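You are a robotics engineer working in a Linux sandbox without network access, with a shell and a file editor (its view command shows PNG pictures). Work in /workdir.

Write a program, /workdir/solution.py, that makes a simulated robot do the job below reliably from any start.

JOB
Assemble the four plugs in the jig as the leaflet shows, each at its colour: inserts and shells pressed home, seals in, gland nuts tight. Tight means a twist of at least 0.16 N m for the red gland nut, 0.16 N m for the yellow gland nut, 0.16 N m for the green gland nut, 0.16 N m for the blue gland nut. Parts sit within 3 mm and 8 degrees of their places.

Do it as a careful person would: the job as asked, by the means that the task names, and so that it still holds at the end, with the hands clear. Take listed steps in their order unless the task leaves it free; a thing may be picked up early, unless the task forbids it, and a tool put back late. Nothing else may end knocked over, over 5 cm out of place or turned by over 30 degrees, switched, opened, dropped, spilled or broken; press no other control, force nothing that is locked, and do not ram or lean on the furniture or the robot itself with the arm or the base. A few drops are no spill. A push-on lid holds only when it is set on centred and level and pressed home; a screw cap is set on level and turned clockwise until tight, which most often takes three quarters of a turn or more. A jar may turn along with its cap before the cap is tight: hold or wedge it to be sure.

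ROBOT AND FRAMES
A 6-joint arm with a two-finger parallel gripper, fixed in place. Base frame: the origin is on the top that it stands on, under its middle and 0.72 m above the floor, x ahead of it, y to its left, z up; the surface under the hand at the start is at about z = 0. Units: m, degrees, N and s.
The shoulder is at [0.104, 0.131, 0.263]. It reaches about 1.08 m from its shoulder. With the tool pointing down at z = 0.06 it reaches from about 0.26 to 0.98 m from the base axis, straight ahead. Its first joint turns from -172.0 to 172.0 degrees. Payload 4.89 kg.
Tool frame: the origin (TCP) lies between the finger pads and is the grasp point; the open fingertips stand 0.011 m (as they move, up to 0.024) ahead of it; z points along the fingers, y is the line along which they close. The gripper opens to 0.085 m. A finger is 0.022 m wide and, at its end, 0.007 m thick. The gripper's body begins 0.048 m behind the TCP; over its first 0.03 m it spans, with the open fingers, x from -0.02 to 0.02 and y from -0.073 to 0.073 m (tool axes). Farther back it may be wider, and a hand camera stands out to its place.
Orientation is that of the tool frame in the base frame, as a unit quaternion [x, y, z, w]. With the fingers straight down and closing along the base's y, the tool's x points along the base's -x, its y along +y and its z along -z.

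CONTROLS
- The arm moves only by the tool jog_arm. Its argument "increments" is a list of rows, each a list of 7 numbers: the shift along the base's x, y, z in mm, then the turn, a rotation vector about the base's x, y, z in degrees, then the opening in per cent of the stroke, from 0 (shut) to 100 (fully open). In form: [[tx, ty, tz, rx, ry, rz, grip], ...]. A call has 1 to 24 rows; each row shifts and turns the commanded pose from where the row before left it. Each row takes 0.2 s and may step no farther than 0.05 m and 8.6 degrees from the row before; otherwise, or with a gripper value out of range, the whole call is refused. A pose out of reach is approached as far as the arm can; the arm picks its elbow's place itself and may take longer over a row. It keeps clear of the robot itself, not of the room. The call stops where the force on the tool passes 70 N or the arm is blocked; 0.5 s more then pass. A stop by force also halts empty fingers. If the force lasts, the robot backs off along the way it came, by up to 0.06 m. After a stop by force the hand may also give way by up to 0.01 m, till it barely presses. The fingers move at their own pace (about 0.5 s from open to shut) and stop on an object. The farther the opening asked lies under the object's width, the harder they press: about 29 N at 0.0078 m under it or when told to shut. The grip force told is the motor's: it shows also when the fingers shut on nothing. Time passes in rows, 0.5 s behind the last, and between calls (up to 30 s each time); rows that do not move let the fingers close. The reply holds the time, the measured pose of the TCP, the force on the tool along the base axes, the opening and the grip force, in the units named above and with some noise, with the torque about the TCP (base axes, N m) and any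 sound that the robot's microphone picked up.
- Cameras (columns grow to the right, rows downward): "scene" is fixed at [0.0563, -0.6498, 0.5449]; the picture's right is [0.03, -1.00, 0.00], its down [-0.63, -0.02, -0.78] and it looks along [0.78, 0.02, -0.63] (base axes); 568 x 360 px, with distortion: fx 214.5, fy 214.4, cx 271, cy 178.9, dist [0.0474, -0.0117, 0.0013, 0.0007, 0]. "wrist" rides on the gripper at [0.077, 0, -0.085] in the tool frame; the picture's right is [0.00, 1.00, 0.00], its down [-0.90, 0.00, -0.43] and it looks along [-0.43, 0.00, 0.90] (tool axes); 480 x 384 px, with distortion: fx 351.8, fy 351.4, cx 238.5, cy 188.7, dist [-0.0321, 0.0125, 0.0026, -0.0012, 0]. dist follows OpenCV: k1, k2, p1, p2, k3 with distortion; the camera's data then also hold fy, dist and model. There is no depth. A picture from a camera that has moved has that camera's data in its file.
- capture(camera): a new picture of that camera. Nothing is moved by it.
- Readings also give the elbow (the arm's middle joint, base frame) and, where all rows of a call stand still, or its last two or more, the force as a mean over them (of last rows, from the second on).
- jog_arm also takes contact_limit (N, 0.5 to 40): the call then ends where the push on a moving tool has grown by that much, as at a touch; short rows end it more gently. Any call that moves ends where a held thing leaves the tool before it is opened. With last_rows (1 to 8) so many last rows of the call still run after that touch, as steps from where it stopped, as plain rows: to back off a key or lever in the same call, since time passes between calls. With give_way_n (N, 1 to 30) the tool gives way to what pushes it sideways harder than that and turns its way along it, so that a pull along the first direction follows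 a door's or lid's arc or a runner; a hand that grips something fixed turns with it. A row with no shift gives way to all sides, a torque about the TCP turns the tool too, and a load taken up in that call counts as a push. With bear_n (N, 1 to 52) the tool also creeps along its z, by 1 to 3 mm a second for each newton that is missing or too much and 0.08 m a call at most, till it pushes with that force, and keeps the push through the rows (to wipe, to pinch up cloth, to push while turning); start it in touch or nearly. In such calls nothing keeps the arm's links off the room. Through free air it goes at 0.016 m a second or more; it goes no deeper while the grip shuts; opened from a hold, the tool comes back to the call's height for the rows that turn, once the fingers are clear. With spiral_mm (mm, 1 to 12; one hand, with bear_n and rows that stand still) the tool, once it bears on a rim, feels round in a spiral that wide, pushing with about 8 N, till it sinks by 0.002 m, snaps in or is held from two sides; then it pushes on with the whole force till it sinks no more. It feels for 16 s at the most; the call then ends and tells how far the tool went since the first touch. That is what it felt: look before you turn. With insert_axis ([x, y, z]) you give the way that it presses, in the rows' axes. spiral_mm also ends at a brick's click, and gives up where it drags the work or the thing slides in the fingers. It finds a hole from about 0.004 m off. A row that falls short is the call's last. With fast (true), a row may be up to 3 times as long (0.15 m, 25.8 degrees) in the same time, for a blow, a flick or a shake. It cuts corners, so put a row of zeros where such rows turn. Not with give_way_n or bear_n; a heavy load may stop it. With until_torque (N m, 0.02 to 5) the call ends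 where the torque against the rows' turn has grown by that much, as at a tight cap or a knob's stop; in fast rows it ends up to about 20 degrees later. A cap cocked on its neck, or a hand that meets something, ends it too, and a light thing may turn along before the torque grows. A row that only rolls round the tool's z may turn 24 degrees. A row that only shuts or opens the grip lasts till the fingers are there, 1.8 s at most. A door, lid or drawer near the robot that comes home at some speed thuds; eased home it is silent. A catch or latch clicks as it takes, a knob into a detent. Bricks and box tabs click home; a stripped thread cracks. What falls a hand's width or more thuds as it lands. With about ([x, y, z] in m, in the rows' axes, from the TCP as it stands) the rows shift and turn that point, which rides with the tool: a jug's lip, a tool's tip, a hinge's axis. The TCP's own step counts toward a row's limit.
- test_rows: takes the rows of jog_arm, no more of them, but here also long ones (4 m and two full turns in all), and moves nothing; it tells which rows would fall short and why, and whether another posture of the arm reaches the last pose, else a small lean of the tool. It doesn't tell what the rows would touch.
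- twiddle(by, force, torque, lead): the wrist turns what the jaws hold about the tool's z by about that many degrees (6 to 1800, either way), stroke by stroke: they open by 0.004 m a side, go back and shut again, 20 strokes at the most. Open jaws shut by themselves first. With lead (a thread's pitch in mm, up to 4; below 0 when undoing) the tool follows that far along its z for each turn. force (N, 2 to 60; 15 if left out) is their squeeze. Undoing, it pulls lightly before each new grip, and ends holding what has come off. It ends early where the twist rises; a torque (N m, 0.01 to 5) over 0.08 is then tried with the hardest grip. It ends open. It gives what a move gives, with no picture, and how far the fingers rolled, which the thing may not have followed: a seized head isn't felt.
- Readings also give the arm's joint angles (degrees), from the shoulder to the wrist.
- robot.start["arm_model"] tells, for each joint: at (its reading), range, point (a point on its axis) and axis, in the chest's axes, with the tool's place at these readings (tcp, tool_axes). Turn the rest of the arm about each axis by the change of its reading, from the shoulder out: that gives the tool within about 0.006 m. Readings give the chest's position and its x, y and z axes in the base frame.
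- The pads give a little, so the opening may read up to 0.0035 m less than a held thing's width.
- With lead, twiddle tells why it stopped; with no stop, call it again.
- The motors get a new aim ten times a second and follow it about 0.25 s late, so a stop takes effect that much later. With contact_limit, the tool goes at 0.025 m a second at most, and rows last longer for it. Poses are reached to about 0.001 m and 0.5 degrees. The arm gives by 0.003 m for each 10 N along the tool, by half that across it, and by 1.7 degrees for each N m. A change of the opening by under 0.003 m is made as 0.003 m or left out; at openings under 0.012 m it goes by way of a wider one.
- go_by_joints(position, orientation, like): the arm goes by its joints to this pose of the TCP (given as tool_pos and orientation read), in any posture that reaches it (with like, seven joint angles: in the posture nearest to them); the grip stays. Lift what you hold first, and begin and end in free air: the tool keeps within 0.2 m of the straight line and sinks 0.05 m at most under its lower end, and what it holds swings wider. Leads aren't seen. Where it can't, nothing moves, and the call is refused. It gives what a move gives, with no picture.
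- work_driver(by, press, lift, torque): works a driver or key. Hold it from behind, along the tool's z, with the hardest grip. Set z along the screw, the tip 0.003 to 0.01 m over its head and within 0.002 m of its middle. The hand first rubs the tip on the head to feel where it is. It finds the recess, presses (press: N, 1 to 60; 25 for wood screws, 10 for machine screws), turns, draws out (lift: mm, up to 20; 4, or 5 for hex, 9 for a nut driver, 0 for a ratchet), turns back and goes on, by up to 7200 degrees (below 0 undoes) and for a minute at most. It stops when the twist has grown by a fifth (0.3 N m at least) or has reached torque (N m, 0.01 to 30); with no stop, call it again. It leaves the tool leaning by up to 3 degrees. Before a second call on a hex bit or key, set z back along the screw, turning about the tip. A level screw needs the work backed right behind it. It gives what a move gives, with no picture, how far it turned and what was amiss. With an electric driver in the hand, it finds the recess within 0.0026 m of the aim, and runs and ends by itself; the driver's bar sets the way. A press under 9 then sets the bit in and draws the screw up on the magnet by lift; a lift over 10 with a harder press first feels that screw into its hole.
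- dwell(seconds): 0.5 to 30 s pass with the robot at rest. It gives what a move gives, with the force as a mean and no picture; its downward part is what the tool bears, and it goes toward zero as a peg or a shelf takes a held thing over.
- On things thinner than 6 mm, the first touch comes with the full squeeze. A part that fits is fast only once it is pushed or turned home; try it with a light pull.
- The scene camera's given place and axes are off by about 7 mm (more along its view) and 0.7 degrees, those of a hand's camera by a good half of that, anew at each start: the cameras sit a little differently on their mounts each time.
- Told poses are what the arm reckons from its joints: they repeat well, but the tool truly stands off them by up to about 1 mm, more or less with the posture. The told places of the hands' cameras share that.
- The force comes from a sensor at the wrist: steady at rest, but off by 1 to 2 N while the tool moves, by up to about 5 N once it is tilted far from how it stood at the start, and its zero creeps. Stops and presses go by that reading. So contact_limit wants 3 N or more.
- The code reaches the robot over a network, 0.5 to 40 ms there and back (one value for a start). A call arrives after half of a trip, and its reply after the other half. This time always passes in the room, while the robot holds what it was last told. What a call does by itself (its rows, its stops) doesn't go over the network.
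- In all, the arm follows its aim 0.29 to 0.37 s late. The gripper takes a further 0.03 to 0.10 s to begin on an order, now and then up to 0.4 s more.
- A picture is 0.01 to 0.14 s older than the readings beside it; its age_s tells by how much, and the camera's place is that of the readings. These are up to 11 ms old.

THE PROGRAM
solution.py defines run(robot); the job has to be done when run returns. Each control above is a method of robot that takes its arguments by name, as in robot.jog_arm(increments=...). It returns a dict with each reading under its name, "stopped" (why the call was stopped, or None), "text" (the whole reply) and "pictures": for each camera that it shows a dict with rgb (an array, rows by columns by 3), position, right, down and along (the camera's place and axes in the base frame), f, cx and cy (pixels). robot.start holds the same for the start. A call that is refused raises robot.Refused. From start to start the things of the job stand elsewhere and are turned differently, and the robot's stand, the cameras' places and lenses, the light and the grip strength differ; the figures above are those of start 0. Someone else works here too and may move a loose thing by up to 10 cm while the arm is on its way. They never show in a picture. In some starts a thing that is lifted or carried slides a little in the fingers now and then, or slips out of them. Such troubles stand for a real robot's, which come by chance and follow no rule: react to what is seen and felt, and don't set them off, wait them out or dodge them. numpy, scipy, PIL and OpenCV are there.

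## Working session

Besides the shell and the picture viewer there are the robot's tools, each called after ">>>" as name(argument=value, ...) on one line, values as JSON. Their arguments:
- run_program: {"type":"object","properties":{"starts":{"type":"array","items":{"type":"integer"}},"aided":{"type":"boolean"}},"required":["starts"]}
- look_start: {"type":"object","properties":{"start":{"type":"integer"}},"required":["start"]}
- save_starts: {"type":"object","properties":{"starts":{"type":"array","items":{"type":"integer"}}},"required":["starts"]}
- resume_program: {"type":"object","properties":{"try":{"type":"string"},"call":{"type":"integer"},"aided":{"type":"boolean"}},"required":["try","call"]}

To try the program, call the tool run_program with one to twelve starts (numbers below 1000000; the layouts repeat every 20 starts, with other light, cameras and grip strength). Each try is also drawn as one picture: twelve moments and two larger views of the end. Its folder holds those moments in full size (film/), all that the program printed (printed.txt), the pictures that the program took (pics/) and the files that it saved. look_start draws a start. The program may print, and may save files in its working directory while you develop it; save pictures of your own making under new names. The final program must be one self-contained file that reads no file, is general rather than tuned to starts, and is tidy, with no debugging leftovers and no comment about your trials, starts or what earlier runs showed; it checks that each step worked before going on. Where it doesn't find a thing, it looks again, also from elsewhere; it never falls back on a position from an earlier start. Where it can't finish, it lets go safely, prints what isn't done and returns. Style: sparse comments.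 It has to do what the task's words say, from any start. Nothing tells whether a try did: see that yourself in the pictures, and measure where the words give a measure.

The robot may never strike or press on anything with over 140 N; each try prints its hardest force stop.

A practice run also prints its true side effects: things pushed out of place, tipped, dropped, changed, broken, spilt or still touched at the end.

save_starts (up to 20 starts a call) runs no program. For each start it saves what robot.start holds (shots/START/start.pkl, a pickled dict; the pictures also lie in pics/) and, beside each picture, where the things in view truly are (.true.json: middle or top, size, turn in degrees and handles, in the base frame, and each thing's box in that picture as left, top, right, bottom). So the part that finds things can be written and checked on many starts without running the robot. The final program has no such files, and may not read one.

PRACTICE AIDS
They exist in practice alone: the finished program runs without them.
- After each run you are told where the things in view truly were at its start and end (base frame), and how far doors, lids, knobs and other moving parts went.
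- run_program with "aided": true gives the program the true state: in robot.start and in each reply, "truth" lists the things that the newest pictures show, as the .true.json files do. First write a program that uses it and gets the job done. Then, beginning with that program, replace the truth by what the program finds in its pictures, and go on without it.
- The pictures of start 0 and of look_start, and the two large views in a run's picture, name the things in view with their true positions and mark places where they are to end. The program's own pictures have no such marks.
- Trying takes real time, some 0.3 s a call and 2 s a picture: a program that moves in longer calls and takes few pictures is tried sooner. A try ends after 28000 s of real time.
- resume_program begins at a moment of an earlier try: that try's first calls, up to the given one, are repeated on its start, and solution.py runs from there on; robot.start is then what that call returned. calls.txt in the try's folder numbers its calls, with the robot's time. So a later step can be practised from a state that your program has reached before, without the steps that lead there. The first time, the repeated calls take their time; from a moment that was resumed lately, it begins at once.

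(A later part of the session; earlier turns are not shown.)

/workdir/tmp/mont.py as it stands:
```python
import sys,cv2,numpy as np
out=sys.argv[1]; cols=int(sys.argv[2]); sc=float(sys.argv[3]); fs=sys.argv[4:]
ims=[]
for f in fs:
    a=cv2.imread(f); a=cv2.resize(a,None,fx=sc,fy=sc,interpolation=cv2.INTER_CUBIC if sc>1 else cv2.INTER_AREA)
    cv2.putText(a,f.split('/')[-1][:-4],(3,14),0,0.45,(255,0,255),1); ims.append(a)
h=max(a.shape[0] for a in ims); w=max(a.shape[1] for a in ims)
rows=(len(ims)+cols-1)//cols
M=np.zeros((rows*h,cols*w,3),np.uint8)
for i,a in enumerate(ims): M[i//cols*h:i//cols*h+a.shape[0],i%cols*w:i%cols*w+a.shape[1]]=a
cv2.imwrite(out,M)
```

>>> run_program(starts=[210,211,213,214,215,216,217,218,219,222])

```text
start 210: the program ran to its end; ended at 1030 s after 902 calls; force stops 0; side effects: none; picture: runs/053_start210/film.png
truly, at the start (base frame, m): cord seal middle [0.424, -0.662, 0.009], turned -86.0 degrees; cord seal middle [0.298, -0.819, 0.009], turned -60.0 degrees; cord seal middle [0.427, -0.834, 0.009], turned -153.0 degrees; cord seal middle [0.343, -0.839, 0.009], turned 162.0 degrees; red pin insert middle [0.256, -0.294, 0.027], turned -84.0 degrees; red plug shell middle [0.229, -0.84, 0.022], turned -58.0 degrees; red gland nut middle [0.373, -0.356, 0.011], turned -110.0 degrees; yellow pin insert middle [0.327, -0.203, 0.022], turned -51.0 degrees; yellow plug shell middle [0.265, -0.913, 0.022], turned -82.0 degrees; yellow gland nut middle [0.382, -0.408, 0.011], turned -68.0 degrees; green pin insert middle [0.262, -0.359, 0.027], turned -84.0 degrees; green plug shell middle [0.149, -0.633, 0.022], turned -68.0 degrees; green gland nut middle [0.488, -0.286, 0.011], turned 149.0 degrees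; blue pin insert middle [0.196, -0.366, 0.027], turned -84.0 degrees; blue plug shell middle [0.355, -0.767, 0.022], turned -3.0 degrees; blue gland nut middle [0.425, -0.312, 0.011], turned -137.0 degrees
truly, at the end (base frame, m): cord seal middle [0.26, -0.459, 0.075], turned -138.0 degrees; cord seal middle [0.26, -0.533, 0.076], turned -18.0 degrees; cord seal middle [0.261, -0.681, 0.075], turned 115.0 degrees; cord seal middle [0.261, -0.607, 0.075], turned -168.0 degrees; red plug shell middle [0.26, -0.458, 0.052], turned -103.0 degrees; red gland nut middle [0.26, -0.458, 0.076], turned 171.0 degrees; yellow pin insert middle [0.26, -0.533, 0.029], turned -90.0 degrees; yellow plug shell middle [0.26, -0.533, 0.053], turned -37.0 degrees; yellow gland nut middle [0.26, -0.533, 0.077], turned -159.0 degrees; green pin insert middle [0.26, -0.607, 0.029], turned -90.0 degrees; green plug shell middle [0.26, -0.607, 0.052], turned -52.0 degrees; green gland nut middle [0.26, -0.607, 0.077], turned 151.0 degrees; blue plug shell middle [0.261, -0.681, 0.052], turned -60.0 degrees; blue gland nut middle [0.261, -0.681, 0.076], turned 2.0 degrees; plug leaflet middle [0.558, -0.58, 0.133], turned -88.0 degrees; slotted block middle [0.226, -0.33, 0.012], turned -84.0 degrees
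red plug: assembled
yellow plug: assembled
green plug: assembled
blue plug: assembled

start 211: the program ran to its end; ended at 1052 s after 880 calls; force stops 0; side effects: none; picture: runs/053_start211/film.png
truly, at the start (base frame, m): cord seal middle [0.423, -0.305, 0.009], turned 7.0 degrees; red pin insert middle [0.785, -0.311, 0.018], turned -172.0 degrees; red plug shell middle [0.162, -0.146, 0.022], turned -84.0 degrees; red gland nut middle [0.841, -0.42, 0.011], turned -33.0 degrees; yellow pin insert middle [0.88, -0.143, 0.022], turned -101.0 degrees; yellow plug shell middle [0.166, -0.281, 0.022], turned -82.0 degrees; yellow gland nut middle [0.719, -0.292, 0.011], turned -146.0 degrees; green pin insert middle [0.626, -0.297, 0.022], turned -152.0 degrees; green plug shell middle [0.368, -0.11, 0.022], turned -48.0 degrees; green gland nut middle [0.677, -0.352, 0.011], turned 97.0 degrees; blue pin insert middle [0.678, -0.136, 0.027], turned -170.0 degrees; blue plug shell middle [0.274, -0.23, 0.022], turned -89.0 degrees; blue gland nut middle [0.868, -0.288, 0.011], turned -60.0 degrees; plug leaflet middle [0.481, -0.515, 0.133], turned 175.0 degrees
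truly, at the end (base frame, m): cord seal middle [0.517, -0.21, 0.076], turned 34.0 degrees; cord seal middle [0.443, -0.209, 0.076], turned 59.0 degrees; cord seal middle [0.369, -0.209, 0.075], turned -50.0 degrees; red pin insert middle [0.591, -0.21, 0.029], turned 180.0 degrees; red plug shell middle [0.154, -0.086, 0.022], turned -78.0 degrees; red gland nut middle [0.841, -0.42, 0.011], turned -33.0 degrees; yellow pin insert middle [0.517, -0.21, 0.029], turned -179.0 degrees; yellow plug shell middle [0.517, -0.21, 0.053], turned 53.0 degrees; yellow gland nut middle [0.517, -0.21, 0.077], turned -147.0 degrees; green pin insert middle [0.443, -0.21, 0.03], turned 180.0 degrees; green plug shell middle [0.443, -0.21, 0.053], turned -47.0 degrees; green gland nut middle [0.443, -0.21, 0.077], turned 100.0 degrees; blue plug shell middle [0.369, -0.21, 0.052], turned -178.0 degrees; blue gland nut middle [0.369, -0.21, 0.076], turned -33.0 degrees; plug leaflet middle [0.481, -0.515, 0.133], turned 175.0 degrees; slotted block middle [0.717, -0.162, 0.012], turned -170.0 degrees
Trouble: the red shell has moved.
Trouble: there was no room to take the red shell.
Trouble: there was no room to take the red shell.
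Trouble: there was no room to take the red shell.
Trouble: there was no room to take the red shell.
Trouble: there was no room to take the red shell.
Trouble: there was no room to take the red shell.
Trouble: there was no room to take the red shell.
red plug: not done: shell, seal, gland nut
yellow plug: assembled
green plug: assembled
blue plug: assembled

start 213: the program ran to its end; ended at 1092 s after 950 calls; force stops 0; side effects: none; picture: runs/053_start213/film.png
truly, at the start (base frame, m): red pin insert middle [0.318, -0.272, 0.027], turned -90.0 degrees; red plug shell middle [0.149, -0.798, 0.022], turned 119.0 degrees; red gland nut middle [0.437, -0.3, 0.011], turned -63.0 degrees; yellow pin insert middle [0.104, -0.342, 0.022], turned -12.0 degrees; yellow plug shell middle [0.263, -0.895, 0.022], turned 85.0 degrees; yellow gland nut middle [0.391, -0.429, 0.011], turned 100.0 degrees; green pin insert middle [0.313, -0.405, 0.018], turned 138.0 degrees; green plug shell middle [0.246, -0.784, 0.022], turned -70.0 degrees; green gland nut middle [0.411, -0.368, 0.011], turned -21.0 degrees; blue pin insert middle [0.252, -0.338, 0.027], turned -90.0 degrees; blue plug shell middle [0.376, -0.774, 0.022], turned -10.0 degrees; blue gland nut middle [0.565, -0.28, 0.011], turned 150.0 degrees
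truly, at the end (base frame, m): cord seal middle [0.26, -0.459, 0.076], turned -125.0 degrees; cord seal middle [0.26, -0.607, 0.076], turned 122.0 degrees; cord seal middle [0.26, -0.533, 0.076], turned 158.0 degrees; cord seal middle [0.26, -0.681, 0.075], turned 122.0 degrees; red plug shell middle [0.26, -0.459, 0.053], turned 179.0 degrees; red gland nut middle [0.26, -0.459, 0.077], turned -108.0 degrees; yellow pin insert middle [0.26, -0.533, 0.029], turned 90.0 degrees; yellow plug shell middle [0.26, -0.533, 0.053], turned 101.0 degrees; yellow gland nut middle [0.26, -0.533, 0.077], turned 20.0 degrees; green pin insert middle [0.26, -0.607, 0.029], turned 90.0 degrees; green plug shell middle [0.26, -0.607, 0.053], turned -85.0 degrees; green gland nut middle [0.26, -0.607, 0.077], turned -109.0 degrees; blue plug shell middle [0.26, -0.681, 0.052], turned -11.0 degrees; blue gland nut middle [0.26, -0.681, 0.077], turned 35.0 degrees; plug leaflet middle [0.568, -0.581, 0.133], turned -90.0 degrees; slotted block middle [0.285, -0.305, 0.012], turned -90.0 degrees
truly, parts that move: brown mailer left inner wall turns from 90 (shut) to 0 (open) degrees: 0 at the start, 0 to 0 on the way, 0 at the end; brown mailer left lid wing turns from 90 (shut) to 0 (open) degrees: 0 at the start, 0 to 0 on the way, 0 at the end
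Trouble: the fingers did not close on the seal.
Trouble: the seal is not where it was.
red plug: assembled
yellow plug: assembled
green plug: assembled
blue plug: assembled

start 214: the program ran to its end; ended at 1117 s after 959 calls; force stops 0; side effects: none; picture: runs/053_start214/film.png
truly, at the start (base frame, m): cord seal middle [0.341, -0.711, 0.009], turned -125.0 degrees; cord seal middle [0.423, -0.739, 0.009], turned -5.0 degrees; cord seal middle [0.497, -0.849, 0.009], turned 120.0 degrees; cord seal middle [0.438, -0.922, 0.009], turned 26.0 degrees; red pin insert middle [0.336, -0.277, 0.022], turned 117.0 degrees; red plug shell middle [0.268, -0.963, 0.022], turned -20.0 degrees; red gland nut middle [0.422, -0.27, 0.011], turned 162.0 degrees; yellow pin insert middle [0.188, -0.284, 0.027], turned -95.0 degrees; yellow plug shell middle [0.432, -0.833, 0.022], turned 94.0 degrees; yellow gland nut middle [0.36, -0.42, 0.011], turned -42.0 degrees; green pin insert middle [0.248, -0.356, 0.027], turned -95.0 degrees; green plug shell middle [0.15, -0.697, 0.022], turned -97.0 degrees; green gland nut middle [0.418, -0.411, 0.011], turned -4.0 degrees; blue pin insert middle [0.182, -0.35, 0.027], turned -95.0 degrees; blue plug shell middle [0.225, -0.815, 0.022], turned -64.0 degrees; blue gland nut middle [0.457, -0.217, 0.011], turned -79.0 degrees
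truly, at the end (base frame, m): cord seal middle [0.26, -0.459, 0.075], turned -169.0 degrees; cord seal middle [0.261, -0.533, 0.076], turned 16.0 degrees; cord seal middle [0.26, -0.607, 0.075], turned 70.0 degrees; cord seal middle [0.26, -0.681, 0.075], turned 8.0 degrees; red plug shell middle [0.26, -0.459, 0.052], turned 11.0 degrees; red gland nut middle [0.26, -0.459, 0.076], turned 90.0 degrees; yellow pin insert middle [0.26, -0.533, 0.029], turned -91.0 degrees; yellow plug shell middle [0.26, -0.533, 0.053], turned 94.0 degrees; yellow gland nut middle [0.26, -0.533, 0.077], turned -73.0 degrees; green pin insert middle [0.26, -0.607, 0.029], turned -90.0 degrees; green plug shell middle [0.26, -0.607, 0.052], turned -98.0 degrees; green gland nut middle [0.26, -0.607, 0.077], turned -33.0 degrees; blue plug shell middle [0.26, -0.681, 0.052], turned -33.0 degrees; blue gland nut middle [0.26, -0.681, 0.077], turned -59.0 degrees; plug leaflet middle [0.562, -0.555, 0.133], turned -92.0 degrees; slotted block middle [0.218, -0.32, 0.012], turned -95.0 degrees
red plug: assembled
yellow plug: assembled
green plug: assembled
blue plug: assembled

start 215: the program ran to its end; ended at 1946 s after 1723 calls; force stops 0; side effects: none; picture: runs/053_start215/film.png
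truly, at the start (base frame, m): cord seal middle [0.849, -0.462, 0.009], turned -179.0 degrees; cord seal middle [0.916, -0.508, 0.009], turned -174.0 degrees; cord seal middle [1.008, -0.424, 0.009], turned -172.0 degrees; red pin insert middle [0.515, 0.028, 0.022], turned 25.0 degrees; red plug shell middle [0.896, -0.581, 0.022], turned 79.0 degrees; red gland nut middle [0.578, 0.003, 0.011], turned -171.0 degrees; yellow pin insert middle [0.341, -0.184, 0.027], turned -101.0 degrees; yellow plug shell middle [0.79, -0.519, 0.022], turned -66.0 degrees; yellow gland nut middle [0.573, -0.112, 0.011], turned -18.0 degrees; green pin insert middle [0.456, -0.127, 0.027], turned -14.0 degrees; green plug shell middle [0.589, -0.454, 0.022], turned -137.0 degrees; green gland nut middle [0.719, -0.02, 0.011], turned 109.0 degrees; blue pin insert middle [0.502, -0.227, 0.019], turned -27.0 degrees; blue plug shell middle [0.826, -0.416, 0.022], turned -121.0 degrees; blue gland nut middle [0.498, -0.048, 0.011], turned 74.0 degrees; grey lead middle [0.424, 0.178, 0.003]
truly, at the end (base frame, m): cord seal middle [0.58, -0.211, 0.076], turned 75.0 degrees; cord seal middle [0.632, -0.264, 0.075], turned 136.0 degrees; cord seal middle [0.684, -0.316, 0.075], turned -160.0 degrees; cord seal middle [0.736, -0.368, 0.076], turned 36.0 degrees; red plug shell middle [0.579, -0.211, 0.053], turned 93.0 degrees; red gland nut middle [0.579, -0.211, 0.077], turned 109.0 degrees; yellow pin insert middle [0.631, -0.264, 0.029], turned -45.0 degrees; yellow plug shell middle [0.631, -0.264, 0.052], turned -51.0 degrees; yellow gland nut middle [0.631, -0.264, 0.077], turned -32.0 degrees; green pin insert middle [0.684, -0.316, 0.029], turned -45.0 degrees; green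 plug shell middle [0.684, -0.316, 0.052], turned -123.0 degrees; green gland nut middle [0.684, -0.316, 0.077], turned 54.0 degrees; blue plug shell middle [0.736, -0.368, 0.053], turned -150.0 degrees; blue gland nut middle [0.446, -0.36, 0.011], turned 180.0 degrees; plug leaflet middle [0.96, -0.175, 0.133], turned -45.0 degrees; slotted block middle [0.417, -0.151, 0.012], turned -14.0 degrees
Trouble: the arm was stopped on its way: stopped in row 6: the held thing left the tool; the commanded pose is now the measured one.
Trouble: there was no room to take the blue gland nut.
Trouble: there was no room to take the blue gland nut.
Trouble: the blue gland nut does not go in.
Trouble: there was no room to take the blue gland nut.
Trouble: the blue gland nut does not go in.
Trouble: the blue gland nut does not go in.
Trouble: the blue gland nut does not go in.
red plug: assembled
yellow plug: assembled
green plug: assembled
blue plug: not done: gland nut

start 216: the program ran to its end; ended at 2008 s after 1594 calls; force stops 0; side effects: none; picture: runs/053_start216/film.png
truly, at the start (base frame, m): cord seal middle [0.887, -0.32, 0.009], turned 133.0 degrees; cord seal middle [0.835, -0.31, 0.009], turned 12.0 degrees; cord seal middle [0.967, -0.427, 0.009], turned 170.0 degrees; cord seal middle [0.916, -0.421, 0.009], turned -130.0 degrees; red pin insert middle [0.38, -0.02, 0.022], turned 17.0 degrees; red plug shell middle [0.611, -0.564, 0.022], turned 118.0 degrees; red gland nut middle [0.718, 0.105, 0.011], turned 19.0 degrees; yellow pin insert middle [0.422, -0.115, 0.027], turned -38.0 degrees; yellow plug shell middle [0.897, -0.475, 0.022], turned -174.0 degrees; yellow gland nut middle [0.594, -0.082, 0.011], turned -53.0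 degrees; green pin insert middle [0.514, -0.103, 0.027], turned -38.0 degrees; green plug shell middle [0.802, -0.458, 0.022], turned -159.0 degrees; green gland nut middle [0.637, 0.006, 0.011], turned 157.0 degrees; blue pin insert middle [0.474, -0.155, 0.027], turned -38.0 degrees; blue plug shell middle [0.835, -0.372, 0.022], turned 45.0 degrees; blue gland nut middle [0.502, 0.064, 0.011], turned 179.0 degrees
truly, at the end (base frame, m): cord seal middle [0.684, -0.316, 0.076], turned 100.0 degrees; cord seal middle [0.632, -0.264, 0.075], turned 47.0 degrees; cord seal middle [0.967, -0.427, 0.009], turned 170.0 degrees; cord seal middle [0.736, -0.368, 0.076], turned -130.0 degrees; red pin insert middle [0.579, -0.211, 0.029], turned -45.0 degrees; red plug shell middle [0.441, -0.397, 0.019], turned -28.0 degrees; red gland nut middle [0.718, 0.105, 0.011], turned 19.0 degrees; yellow pin insert middle [0.631, -0.264, 0.029], turned -45.0 degrees; yellow plug shell middle [0.631, -0.264, 0.052], turned -175.0 degrees; yellow gland nut middle [0.631, -0.264, 0.077], turned -68.0 degrees; green pin insert middle [0.684, -0.316, 0.029], turned -45.0 degrees; green plug shell middle [0.684, -0.316, 0.053], turned -159.0 degrees; green gland nut middle [0.684, -0.316, 0.077], turned 54.0 degrees; blue plug shell middle [0.736, -0.368, 0.053], turned 44.0 degrees; blue gland nut middle [0.736, -0.368, 0.077], turned 96.0 degrees; plug leaflet middle [0.903, -0.101, 0.133], turned -46.0 degrees
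Trouble: the arm was stopped on its way: stopped in row 5: the held thing left the tool; the commanded pose is now the measured one.
Trouble: could not turn the red shell upright.
Trouble: could not turn the red shell upright.
Trouble: could not turn the red shell upright.
Trouble: could not lift the red shell.
Trouble: could not turn the red shell upright.
Trouble: could not lift the red shell.
Trouble: could not turn the red shell upright.
red plug: not done: shell, seal, gland nut
yellow plug: assembled
green plug: assembled
blue plug: assembled

start 217: the program ran to its end; ended at 20 s after 13 calls; force stops 0; side effects: none; picture: runs/053_start217/film.png
truly, at the start (base frame, m): cord seal middle [0.875, -0.393, 0.009], turned 150.0 degrees; cord seal middle [0.889, -0.32, 0.009], turned 174.0 degrees; cord seal middle [0.933, -0.371, 0.009], turned -12.0 degrees; cord seal middle [0.959, -0.487, 0.009], turned 51.0 degrees; red pin insert middle [0.376, -0.095, 0.027], turned -13.0 degrees; red plug shell middle [0.694, -0.568, 0.022], turned -137.0 degrees; red gland nut middle [0.672, 0.049, 0.011], turned -137.0 degrees; yellow pin insert middle [0.361, -0.16, 0.027], turned -13.0 degrees; yellow plug shell middle [0.896, -0.474, 0.022], turned -76.0 degrees; yellow gland nut middle [0.616, -0.066, 0.011], turned -142.0 degrees; green pin insert middle [0.44, -0.11, 0.027], turned -13.0 degrees; green plug shell middle [0.815, -0.426, 0.022], turned 70.0 degrees; green gland nut middle [0.546, -0.065, 0.011], turned -149.0 degrees; blue pin insert middle [0.426, -0.174, 0.027], turned -13.0 degrees; blue plug shell middle [0.836, -0.346, 0.022], turned -61.0 degrees; blue gland nut middle [0.58, 0.113, 0.011], turned 107.0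 degrees
truly, at the end (base frame, m): cord seal middle [0.875, -0.393, 0.009], turned 150.0 degrees; cord seal middle [0.889, -0.32, 0.009], turned 174.0 degrees; cord seal middle [0.933, -0.371, 0.009], turned -12.0 degrees; cord seal middle [0.959, -0.487, 0.009], turned 51.0 degrees; red pin insert middle [0.376, -0.095, 0.027], turned -13.0 degrees; red plug shell middle [0.694, -0.568, 0.022], turned -137.0 degrees; red gland nut middle [0.672, 0.049, 0.011], turned -137.0 degrees; yellow pin insert middle [0.361, -0.16, 0.027], turned -13.0 degrees; yellow plug shell middle [0.896, -0.474, 0.022], turned -76.0 degrees; yellow gland nut middle [0.616, -0.066, 0.011], turned -142.0 degrees; green pin insert middle [0.44, -0.11, 0.027], turned -13.0 degrees; green plug shell middle [0.815, -0.426, 0.022], turned 70.0 degrees; green gland nut middle [0.546, -0.065, 0.011], turned -149.0 degrees; blue pin insert middle [0.426, -0.174, 0.027], turned -13.0 degrees; blue plug shell middle [0.836, -0.346, 0.022], turned -61.0 degrees; blue gland nut middle [0.58, 0.113, 0.011], turned 107.0 degrees
Looking for the jig again: the jig is not there.
Looking for the jig again: the jig is not there.
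Stopped: the jig was not found.
red plug: not done: insert, shell, seal, gland nut
yellow plug: not done: insert, shell, seal, gland nut
green plug: not done: insert, shell, seal, gland nut
blue plug: not done: insert, shell, seal, gland nut

start 218: the program ran to its end; ended at 1128 s after 968 calls; force stops 0; side effects: none; picture: runs/053_start218/film.png
truly, at the start (base frame, m): cord seal middle [0.352, -0.643, 0.009], turned 98.0 degrees; cord seal middle [0.314, -0.66, 0.009], turned -55.0 degrees; cord seal middle [0.433, -0.773, 0.009], turned 42.0 degrees; cord seal middle [0.334, -0.818, 0.009], turned -143.0 degrees; red pin insert middle [0.309, -0.205, 0.027], turned -104.0 degrees; red plug shell middle [0.264, -0.91, 0.022], turned -103.0 degrees; red gland nut middle [0.5, -0.221, 0.011], turned -162.0 degrees; yellow pin insert middle [0.245, -0.189, 0.027], turned -104.0 degrees; yellow plug shell middle [0.249, -0.773, 0.022], turned -46.0 degrees; yellow gland nut middle [0.416, -0.312, 0.011], turned -90.0 degrees; green pin insert middle [0.293, -0.269, 0.027], turned -104.0 degrees; green plug shell middle [0.198, -0.664, 0.022], turned -59.0 degrees; green gland nut middle [0.414, -0.261, 0.011], turned 43.0 degrees; blue pin insert middle [0.161, -0.331, 0.019], turned 163.0 degrees; blue plug shell middle [0.406, -0.66, 0.022], turned -29.0 degrees; blue gland nut middle [0.402, -0.09, 0.011], turned 174.0 degrees
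truly, at the end (base frame, m): cord seal middle [0.26, -0.359, 0.075], turned 52.0 degrees; cord seal middle [0.26, -0.433, 0.076], turned -32.0 degrees; cord seal middle [0.26, -0.507, 0.075], turned -23.0 degrees; cord seal middle [0.26, -0.581, 0.076], turned 172.0 degrees; red plug shell middle [0.26, -0.359, 0.052], turned -178.0 degrees; red gland nut middle [0.26, -0.359, 0.077], turned 103.0 degrees; yellow pin insert middle [0.26, -0.433, 0.029], turned -90.0 degrees; yellow plug shell middle [0.26, -0.433, 0.053], turned -16.0 degrees; yellow gland nut middle [0.26, -0.433, 0.077], turned 148.0 degrees; green pin insert middle [0.26, -0.507, 0.029], turned -91.0 degrees; green plug shell middle [0.26, -0.507, 0.052], turned -120.0 degrees; green gland nut middle [0.26, -0.507, 0.077], turned 8.0 degrees; blue plug shell middle [0.26, -0.581, 0.053], turned -44.0 degrees; blue gland nut middle [0.26, -0.581, 0.077], turned 174.0 degrees; plug leaflet middle [0.554, -0.481, 0.133], turned -90.0 degrees; slotted block middle [0.269, -0.229, 0.012], turned -104.0 degrees
red plug: assembled
yellow plug: assembled
green plug: assembled
blue plug: assembled

start 219: the program ran to its end; ended at 1298 s after 1064 calls; force stops 0; side effects: none; picture: runs/053_start219/film.png
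truly, at the start (base frame, m): cord seal middle [0.346, -0.68, 0.009], turned 35.0 degrees; cord seal middle [0.403, -0.662, 0.009], turned 40.0 degrees; cord seal middle [0.46, -0.887, 0.009], turned -142.0 degrees; cord seal middle [0.243, -0.904, 0.009], turned -155.0 degrees; red pin insert middle [0.176, -0.286, 0.022], turned -6.0 degrees; red plug shell middle [0.196, -0.977, 0.022], turned -45.0 degrees; red gland nut middle [0.494, -0.289, 0.011], turned -51.0 degrees; yellow pin insert middle [0.248, -0.264, 0.027], turned -88.0 degrees; yellow plug shell middle [0.387, -0.876, 0.022], turned -91.0 degrees; yellow gland nut middle [0.399, -0.426, 0.011], turned 60.0 degrees; green pin insert middle [0.316, -0.328, 0.027], turned -88.0 degrees; green plug shell middle [0.248, -0.791, 0.022], turned 127.0 degrees; green gland nut middle [0.324, -0.409, 0.011], turned -79.0 degrees; blue pin insert middle [0.249, -0.391, 0.022], turned 120.0 degrees; blue plug shell middle [0.374, -0.802, 0.022], turned -32.0 degrees; blue gland nut middle [0.387, -0.206, 0.011], turned -117.0 degrees
truly, at the end (base frame, m): cord seal middle [0.26, -0.459, 0.076], turned -19.0 degrees; cord seal middle [0.26, -0.533, 0.076], turned 54.0 degrees; cord seal middle [0.26, -0.681, 0.075], turned 170.0 degrees; cord seal middle [0.26, -0.607, 0.076], turned -145.0 degrees; red plug shell middle [0.26, -0.459, 0.053], turned -60.0 degrees; red gland nut middle [0.26, -0.459, 0.077], turned -175.0 degrees; yellow pin insert middle [0.26, -0.533, 0.029], turned -90.0 degrees; yellow plug shell middle [0.26, -0.533, 0.053], turned -105.0 degrees; yellow gland nut middle [0.26, -0.533, 0.077], turned 28.0 degrees; green plug shell middle [0.26, -0.607, 0.053], turned 158.0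 degrees; green gland nut middle [0.26, -0.607, 0.077], turned -152.0 degrees; blue plug shell middle [0.26, -0.681, 0.052], turned -117.0 degrees; blue gland nut middle [0.26, -0.681, 0.077], turned -99.0 degrees; plug leaflet middle [0.557, -0.561, 0.133], turned -91.0 degrees; slotted block middle [0.282, -0.296, 0.012], turned -88.0 degrees
Trouble: the blue shell has moved.
Trouble: the blue shell is not where it was.
red plug: assembled
yellow plug: assembled
green plug: assembled
blue plug: assembled

start 222: the program ran to its end; ended at 1140 s after 941 calls; force stops 0; side effects: none; picture: runs/053_start222/film.png
truly, at the start (base frame, m): cord seal middle [0.372, -0.556, 0.009], turned 122.0 degrees; cord seal middle [0.324, -0.6, 0.009], turned 11.0 degrees; cord seal middle [0.271, -0.775, 0.009], turned 21.0 degrees; cord seal middle [0.457, -0.844, 0.009], turned -110.0 degrees; red pin insert middle [0.281, -0.192, 0.027], turned -94.0 degrees; red plug shell middle [0.1, -0.726, 0.022], turned 53.0 degrees; red gland nut middle [0.383, -0.236, 0.011], turned -99.0 degrees; yellow pin insert middle [0.215, -0.187, 0.027], turned -94.0 degrees; yellow plug shell middle [0.281, -0.895, 0.022], turned -96.0 degrees; yellow gland nut middle [0.348, -0.352, 0.011], turned 37.0 degrees; green pin insert middle [0.276, -0.258, 0.027], turned -94.0 degrees; green plug shell middle [0.106, -0.653, 0.022], turned 88.0 degrees; green gland nut middle [0.46, -0.296, 0.011], turned -179.0 degrees; blue pin insert middle [0.243, -0.334, 0.018], turned 175.0 degrees; blue plug shell middle [0.273, -0.718, 0.022], turned -50.0 degrees; blue gland nut middle [0.435, -0.208, 0.011], turned -174.0 degrees
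truly, at the end (base frame, m): cord seal middle [0.21, -0.409, 0.076], turned 71.0 degrees; cord seal middle [0.21, -0.483, 0.076], turned -5.0 degrees; cord seal middle [0.21, -0.557, 0.075], turned -13.0 degrees; cord seal middle [0.21, -0.631, 0.075], turned -113.0 degrees; red plug shell middle [0.21, -0.409, 0.053], turned 51.0 degrees; red gland nut middle [0.21, -0.409, 0.077], turned 163.0 degrees; yellow pin insert middle [0.21, -0.483, 0.029], turned -90.0 degrees; yellow plug shell middle [0.21, -0.483, 0.053], turned -141.0 degrees; yellow gland nut middle [0.21, -0.483, 0.077], turned -40.0 degrees; green pin insert middle [0.21, -0.557, 0.029], turned -90.0 degrees; green plug shell middle [0.21, -0.557, 0.052], turned 73.0 degrees; green gland nut middle [0.21, -0.557, 0.077], turned 136.0 degrees; blue plug shell middle [0.211, -0.631, 0.052], turned -38.0 degrees; blue gland nut middle [0.211, -0.631, 0.076], turned 156.0 degrees; plug leaflet middle [0.511, -0.55, 0.133], turned -87.0 degrees; slotted block middle [0.246, -0.222, 0.012], turned -94.0 degrees
red plug: assembled
yellow plug: assembled
green plug: assembled
blue plug: assembled
```

```bash
cd /workdir; ls runs/053_start217 runs/053_start217/pics; cat runs/053_start217/calls.txt | cut -c1-150; cat src/20_view.py src/30_jig.py
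```

```text
runs/053_start217:
calls.txt
film
film.png
pics
printed.txt
solution.py

runs/053_start217/pics:
000_scene.json
000_scene.png
000_wrist.json
000_wrist.png
003_wrist.json
003_wrist.png
006_wrist.json
006_wrist.png
008_wrist.json
008_wrist.png
011_wrist.json
011_wrist.png
013_wrist.json
013_wrist.png
016_wrist.json
016_wrist.png
1 1.5 s jog_arm
2 2.8 s jog_arm
3 2.8 s capture
4 5.1 s jog_arm
5 5.1 s capture
6 8.0 s jog_arm
7 8.0 s capture
8 11.5 s jog_arm
9 11.5 s capture
10 15.7 s jog_arm
11 15.7 s capture
12 20.4 s jog_arm
13 20.4 s capture


# ---------------------------------------------------------------- pictures

class View:
    """A picture, the place of its camera, and its colours measured against the bench top's."""

    def __init__(self, picture, camera, bench_tint=None):
        self.camera = camera
        self.rgb = picture["rgb"].astype(np.float32)
        self.K = np.array([[picture["f"], 0, picture["cx"]], [0, picture.get("fy", picture["f"]), picture["cy"]], [0, 0, 1.0]])
        self.dist = np.array(picture.get("dist", np.zeros(5)), float)
        self.height, self.width = self.rgb.shape[:2]
        self.clear = np.ones((self.height, self.width), np.float32)
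        logs = np.log(cv2.GaussianBlur(self.rgb, (0, 0), 0.7) + 6)
        tint = logs[..., [0, 2]] - logs[..., [1]]
        if bench_tint is None:
            green = -(tint[..., 0] + 0.35 * tint[..., 1])
            chosen = green > np.percentile(green, 80)
            bench_tint = np.append(np.median(tint[chosen], 0), np.median(logs[chosen, 1]))
        self.bench_tint = bench_tint
        self.u, self.v = (tint - bench_tint[:2]).astype(np.float32).transpose(2, 0, 1)
        self.light = (logs.max(2) - bench_tint[2]).astype(np.float32)
        self.tone = cv2.GaussianBlur(np.sqrt(self.rgb + 4), (0, 0), 0.5)
        self.maps = {}

    def shade(self, name):
        """How much each pixel looks like a colour, from 0 to 1."""
        if name not in self.maps:
            u, v, light = self.u, self.v, self.light
            rule = {
                "red": lambda: ramp(u, 0.62, 0.85) * ramp(v + 0.25 * u, -0.25, -0.05),
                "yellow": lambda: ramp(v, -0.4, -0.65) * ramp(u, 0.05, 0.15) * ramp(u + 0.15 * v, 0.5, 0.4),
                "green": lambda: ramp(u, -0.17, -0.32) * ramp(v, 0.25, 0.1),
                "blue": lambda: ramp(v, 0.32, 0.52) * ramp(u, 0.1, 0.0),
                "black": lambda: (ramp(cv2.morphologyEx(light, cv2.MORPH_BLACKHAT, np.ones((65, 65))), 0.35, 0.6) * ramp(light, -0.4, -0.65)
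                                  * ramp(np.abs(u - 0.1), 0.35, 0.25) * ramp(np.abs(v - 0.15), 0.45, 0.3)),
                "brown": lambda: ramp(u, 0.13, 0.25) * ramp(u, 0.9, 0.7) * ramp(v + 0.5 * u, -0.2, -0.05) * ramp(light, 0.6, 0.3),
                "bench": lambda: (ramp(np.abs(cv2.GaussianBlur(u + 0.3 * v, (0, 0), 1) + 0.04), 0.115, 0.085)
                                  * ramp(np.abs(v), 0.35, 0.25) * ramp(light, -1.2, -0.9) * (self.rgb.max(2) < 232)),
            }[name]
            self.maps[name] = rule().astype(np.float32)
        return self.maps[name]

    def project(self, points):
        q = self.camera.to_local(points)
        depth = np.maximum(q[..., 2], 1.0)
        x, y = np.clip(q[..., 0] / depth, -1.7, 1.7), np.clip(q[..., 1] / depth, -1.7, 1.7)
        k1, k2, p1, p2, k3 = self.dist
        r = x * x + y * y
        g = 1 + r * (k1 + r * (k2 + r * k3))
        pixels = np.stack([x * g + 2 * p1 * x * y + p2 * (r + 2 * x * x), y * g + p1 * (r + 2 * y * y) + 2 * p2 * x * y], -1)
        return np.where(q[..., 2:] > 1.0, pixels * self.K.diagonal()[:2] + self.K[:2, 2], -1000.0)

    def scale(self, point):
        """Pixels to the mm at a point."""
        return self.K[0, 0] / np.linalg.norm(point - self.camera.p)

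    def rays(self, pixels):
        flat = cv2.undistortPoints(np.asarray(pixels, float).reshape(-1, 1, 2), self.K, self.dist).reshape(-1, 2)
        return unit(np.c_[flat, np.ones(len(flat))] @ self.camera.R.T).reshape(np.shape(pixels)[:-1] + (3,))

    def at(self, image, points):
        """The image's values where these points show; zero outside the picture."""
        return sample(image, self.project(points))

    def without(self, solids, margin=2):
        """The same view with these convex solids left out of account."""
        view = copy.copy(self)
        hidden = np.zeros(self.clear.shape, np.uint8)
        for points in solids:
            pixels = self.project(points)
            if (pixels > -1000).all():
                cv2.fillConvexPoly(hidden, cv2.convexHull(pixels.clip(-2000, 2000).round().astype(np.int32)), 1)
        view.clear = self.clear * (1 - cv2.dilate(hidden, np.ones((2 * margin + 1,) * 2)))
        return view


def sample(image, pixels):
    flat = pixels.reshape(-1, 2).astype(np.float32)
    padded = np.resize(flat, (len(flat) // 1024 + 1, 1024, 2))
    values = cv2.remap(image, padded, None, cv2.INTER_LINEAR)
    return values.reshape((-1,) + image.shape[2:])[:len(flat)].reshape(pixels.shape[:-1] + image.shape[2:])


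def told_camera(picture):
    u, _, v = np.linalg.svd(np.array([picture["right"], picture["down"], picture["along"]], float).T)
    return Pose(u @ v, 1000 * np.array(picture["position"]))


def level_grid(centre, half, step, z):
    """Points of a level rectangle, indexed [x, y]."""
    xs, ys = (np.arange(-(h // step), h // step + 1) * step + c for c, h in zip(centre[:2], half))
    return grid(xs, ys, [z]).reshape(len(xs), len(ys), 3)


# ---------------------------------------------------------------- the jig

def spot_jig(view, centre, half, step):
    """Places where a picture shows a brown bar on the bench, with coloured patches on the robot's side; best first."""
    cells = level_grid(centre, (half, half), step, JIG_HEIGHT)
    brown, bench = view.at(view.shade("brown"), cells), view.at(view.shade("bench"), cells)
    brown *= view.at(view.clear, cells)
    patches = view.at(np.max([view.shade(c) for c in COLOURS], 0), cells)
    around = level_grid((0, 0), (200, 200), step, 0)
    best, best_yaw = np.full(brown.shape, -1.0), np.zeros(brown.shape)
    for yaw in np.arange(0, 360, 3.0):
        x, y = (around @ rot_z(yaw)).transpose(2, 0, 1)[:2]
        outside = np.maximum(np.abs(x) - JIG_HALF[0], np.abs(y) - JIG_HALF[1])
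        patch = (np.abs(y - PATCH_Y) < PATCH_HALF[1]) & (np.abs(x[..., None] - STATIONS).min(-1) < PATCH_HALF[0])
        top, ring = (outside < 0) & ~patch, (outside > 4) & (outside < 40)

        def mean(image, where):
            return cv2.filter2D(image, -1, (where / where.sum()).astype(np.float32), borderType=cv2.BORDER_CONSTANT)

        score = mean(brown, top) * np.sqrt(np.maximum(mean(bench, ring), 0)) * (0.7 + 0.5 * mean(patches, patch))
        score *= cells @ rot_z(yaw)[:, 1] > -100
        best_yaw[score > best] = yaw
        best = np.maximum(best, score)
    peaks = np.argwhere((best == ndimage.maximum_filter(best, int(200 / step))) & (best > 0.15))
    found = [(best[i, j], Pose(rot_z(best_yaw[i, j]), cells[i, j])) for i, j in peaks]
    return sorted(found, key=lambda item: -item[0])


HOLES = np.array([(x + side * PIN_X, 0, 0) for x in STATIONS for side in (-1, 1)])
PATCHES = np.array([(x, PATCH_Y, 0) for x in STATIONS])


def jig_marks(view, jig):
    """The pixels of the jig's holes and colour patches, as (index into HOLES + PATCHES, pixel)."""
    red = view.rgb[..., 0] + 4
    dark = ramp(cv2.GaussianBlur(red, (0, 0), 0.8) / cv2.medianBlur(red.clip(0, 255).astype(np.uint8), 19), 0.85, 0.55)
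    dark = (dark * view.clear).astype(np.float32)
    shifts = grid(np.arange(-14, 15), np.arange(-14, 15), [0])
    tries = [(view.at(dark, jig.to_world(HOLES @ rot_z(yaw).T + shifts[:, None])).sum(1), yaw) for yaw in np.arange(-4, 4.1, 0.5)]
    score, yaw = max(tries, key=lambda item: item[0].max())
    if score.max() < 3:
        return []
    jig = jig @ Pose(rot_z(yaw), shifts[score.argmax()])
    marks = []
    for index, mark in enumerate(np.r_[HOLES, PATCHES]):
        is_hole = index < len(HOLES)
        around = level_grid((0, 0), (5.5, 5.5) if is_hole else (22, 8), 0.25, 0)
        for _ in range(4):
            cells = jig.to_world(mark + around)
            if view.at(view.clear, cells).min() < 0.99:
                break
            colours = view.at(view.rgb, cells)
            if is_hole:
                radius = np.linalg.norm(around, axis=-1)
                weight = ramp(colours[..., 0] / max(np.median(colours[radius > 4, 0]), 1), 0.85, 0.6) * (radius < 4.5)
            else:
                board = np.median(np.r_[colours[:8, 20:], colours[-8:, 20:]], (0, 1))
                paint = np.median(colours[50:-50, 24:-24], (0, 1)) - board
                weight = ramp((colours - board) @ paint / max(paint @ paint, 100), 0.3, 0.7) * (around[..., 1] > -6.5)
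            area = weight.sum() / 16
            if not (8 < area < 40 if is_hole else 300 < area < 450):
                break
            mark = mark + (weight[..., None] * around).sum((0, 1)) / weight.sum()
        else:
            marks.append((index, view.project(jig.to_world(mark))))
    return marks


def calibrate(views, jig, mount):
    """The jig's pose and the camera's true mount that together explain the marks in all views."""
    marks = [jig_marks(view, jig) for view in views]
    if sum(len(found) >= 6 for found in marks) < 4:
        raise Trouble("the jig's holes were not seen from enough sides")

    def unpack(x):
        return jig @ Pose(rot_z(x[3]), x[:3]), mount @ Pose(from_rotvec(x[7:10]), x[4:7])

    def misfit(x):
        new_jig, new_mount = unpack(x)
        places = new_jig.to_world(np.r_[HOLES, PATCHES + [0, x[10], 0]])
        errors = [[(new_jig.p[2] - JIG_HEIGHT) / 3], x[4:7] / 30, x[7:10] / 3, [x[10] / 3]]
        for view, found in zip(views, marks):
            view.camera = view.tool @ new_mount
            errors += [view.project(places[index]) - pixel for index, pixel in found]
        return np.concatenate(errors)

    result = least_squares(misfit, np.zeros(11), loss="soft_l1", f_scale=0.3)
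    if np.median(np.abs(misfit(result.x))) > 0.6:
        raise Trouble("the views of the jig do not agree")
    return unpack(result.x)


def station_colours(views, jig):
    spots = jig.to_world(PATCHES[:, None] + grid(np.arange(-12, 13, 4), [-2, 0, 2], [0]))
    votes = sum(np.array([view.at(view.shade(colour) * view.clear, spots).mean(1) for colour in COLOURS]) for view in views)
    order = max(itertools.permutations(range(4)), key=lambda p: votes[range(4), p].sum())
    return dict(zip(COLOURS, order))
```

```bash
cd /workdir; python tmp/mont.py tmp/m.png 3 1 runs/053_start217/pics/0{03,06,08,11,13,16}_wrist.png
```

```text
(no output)
```

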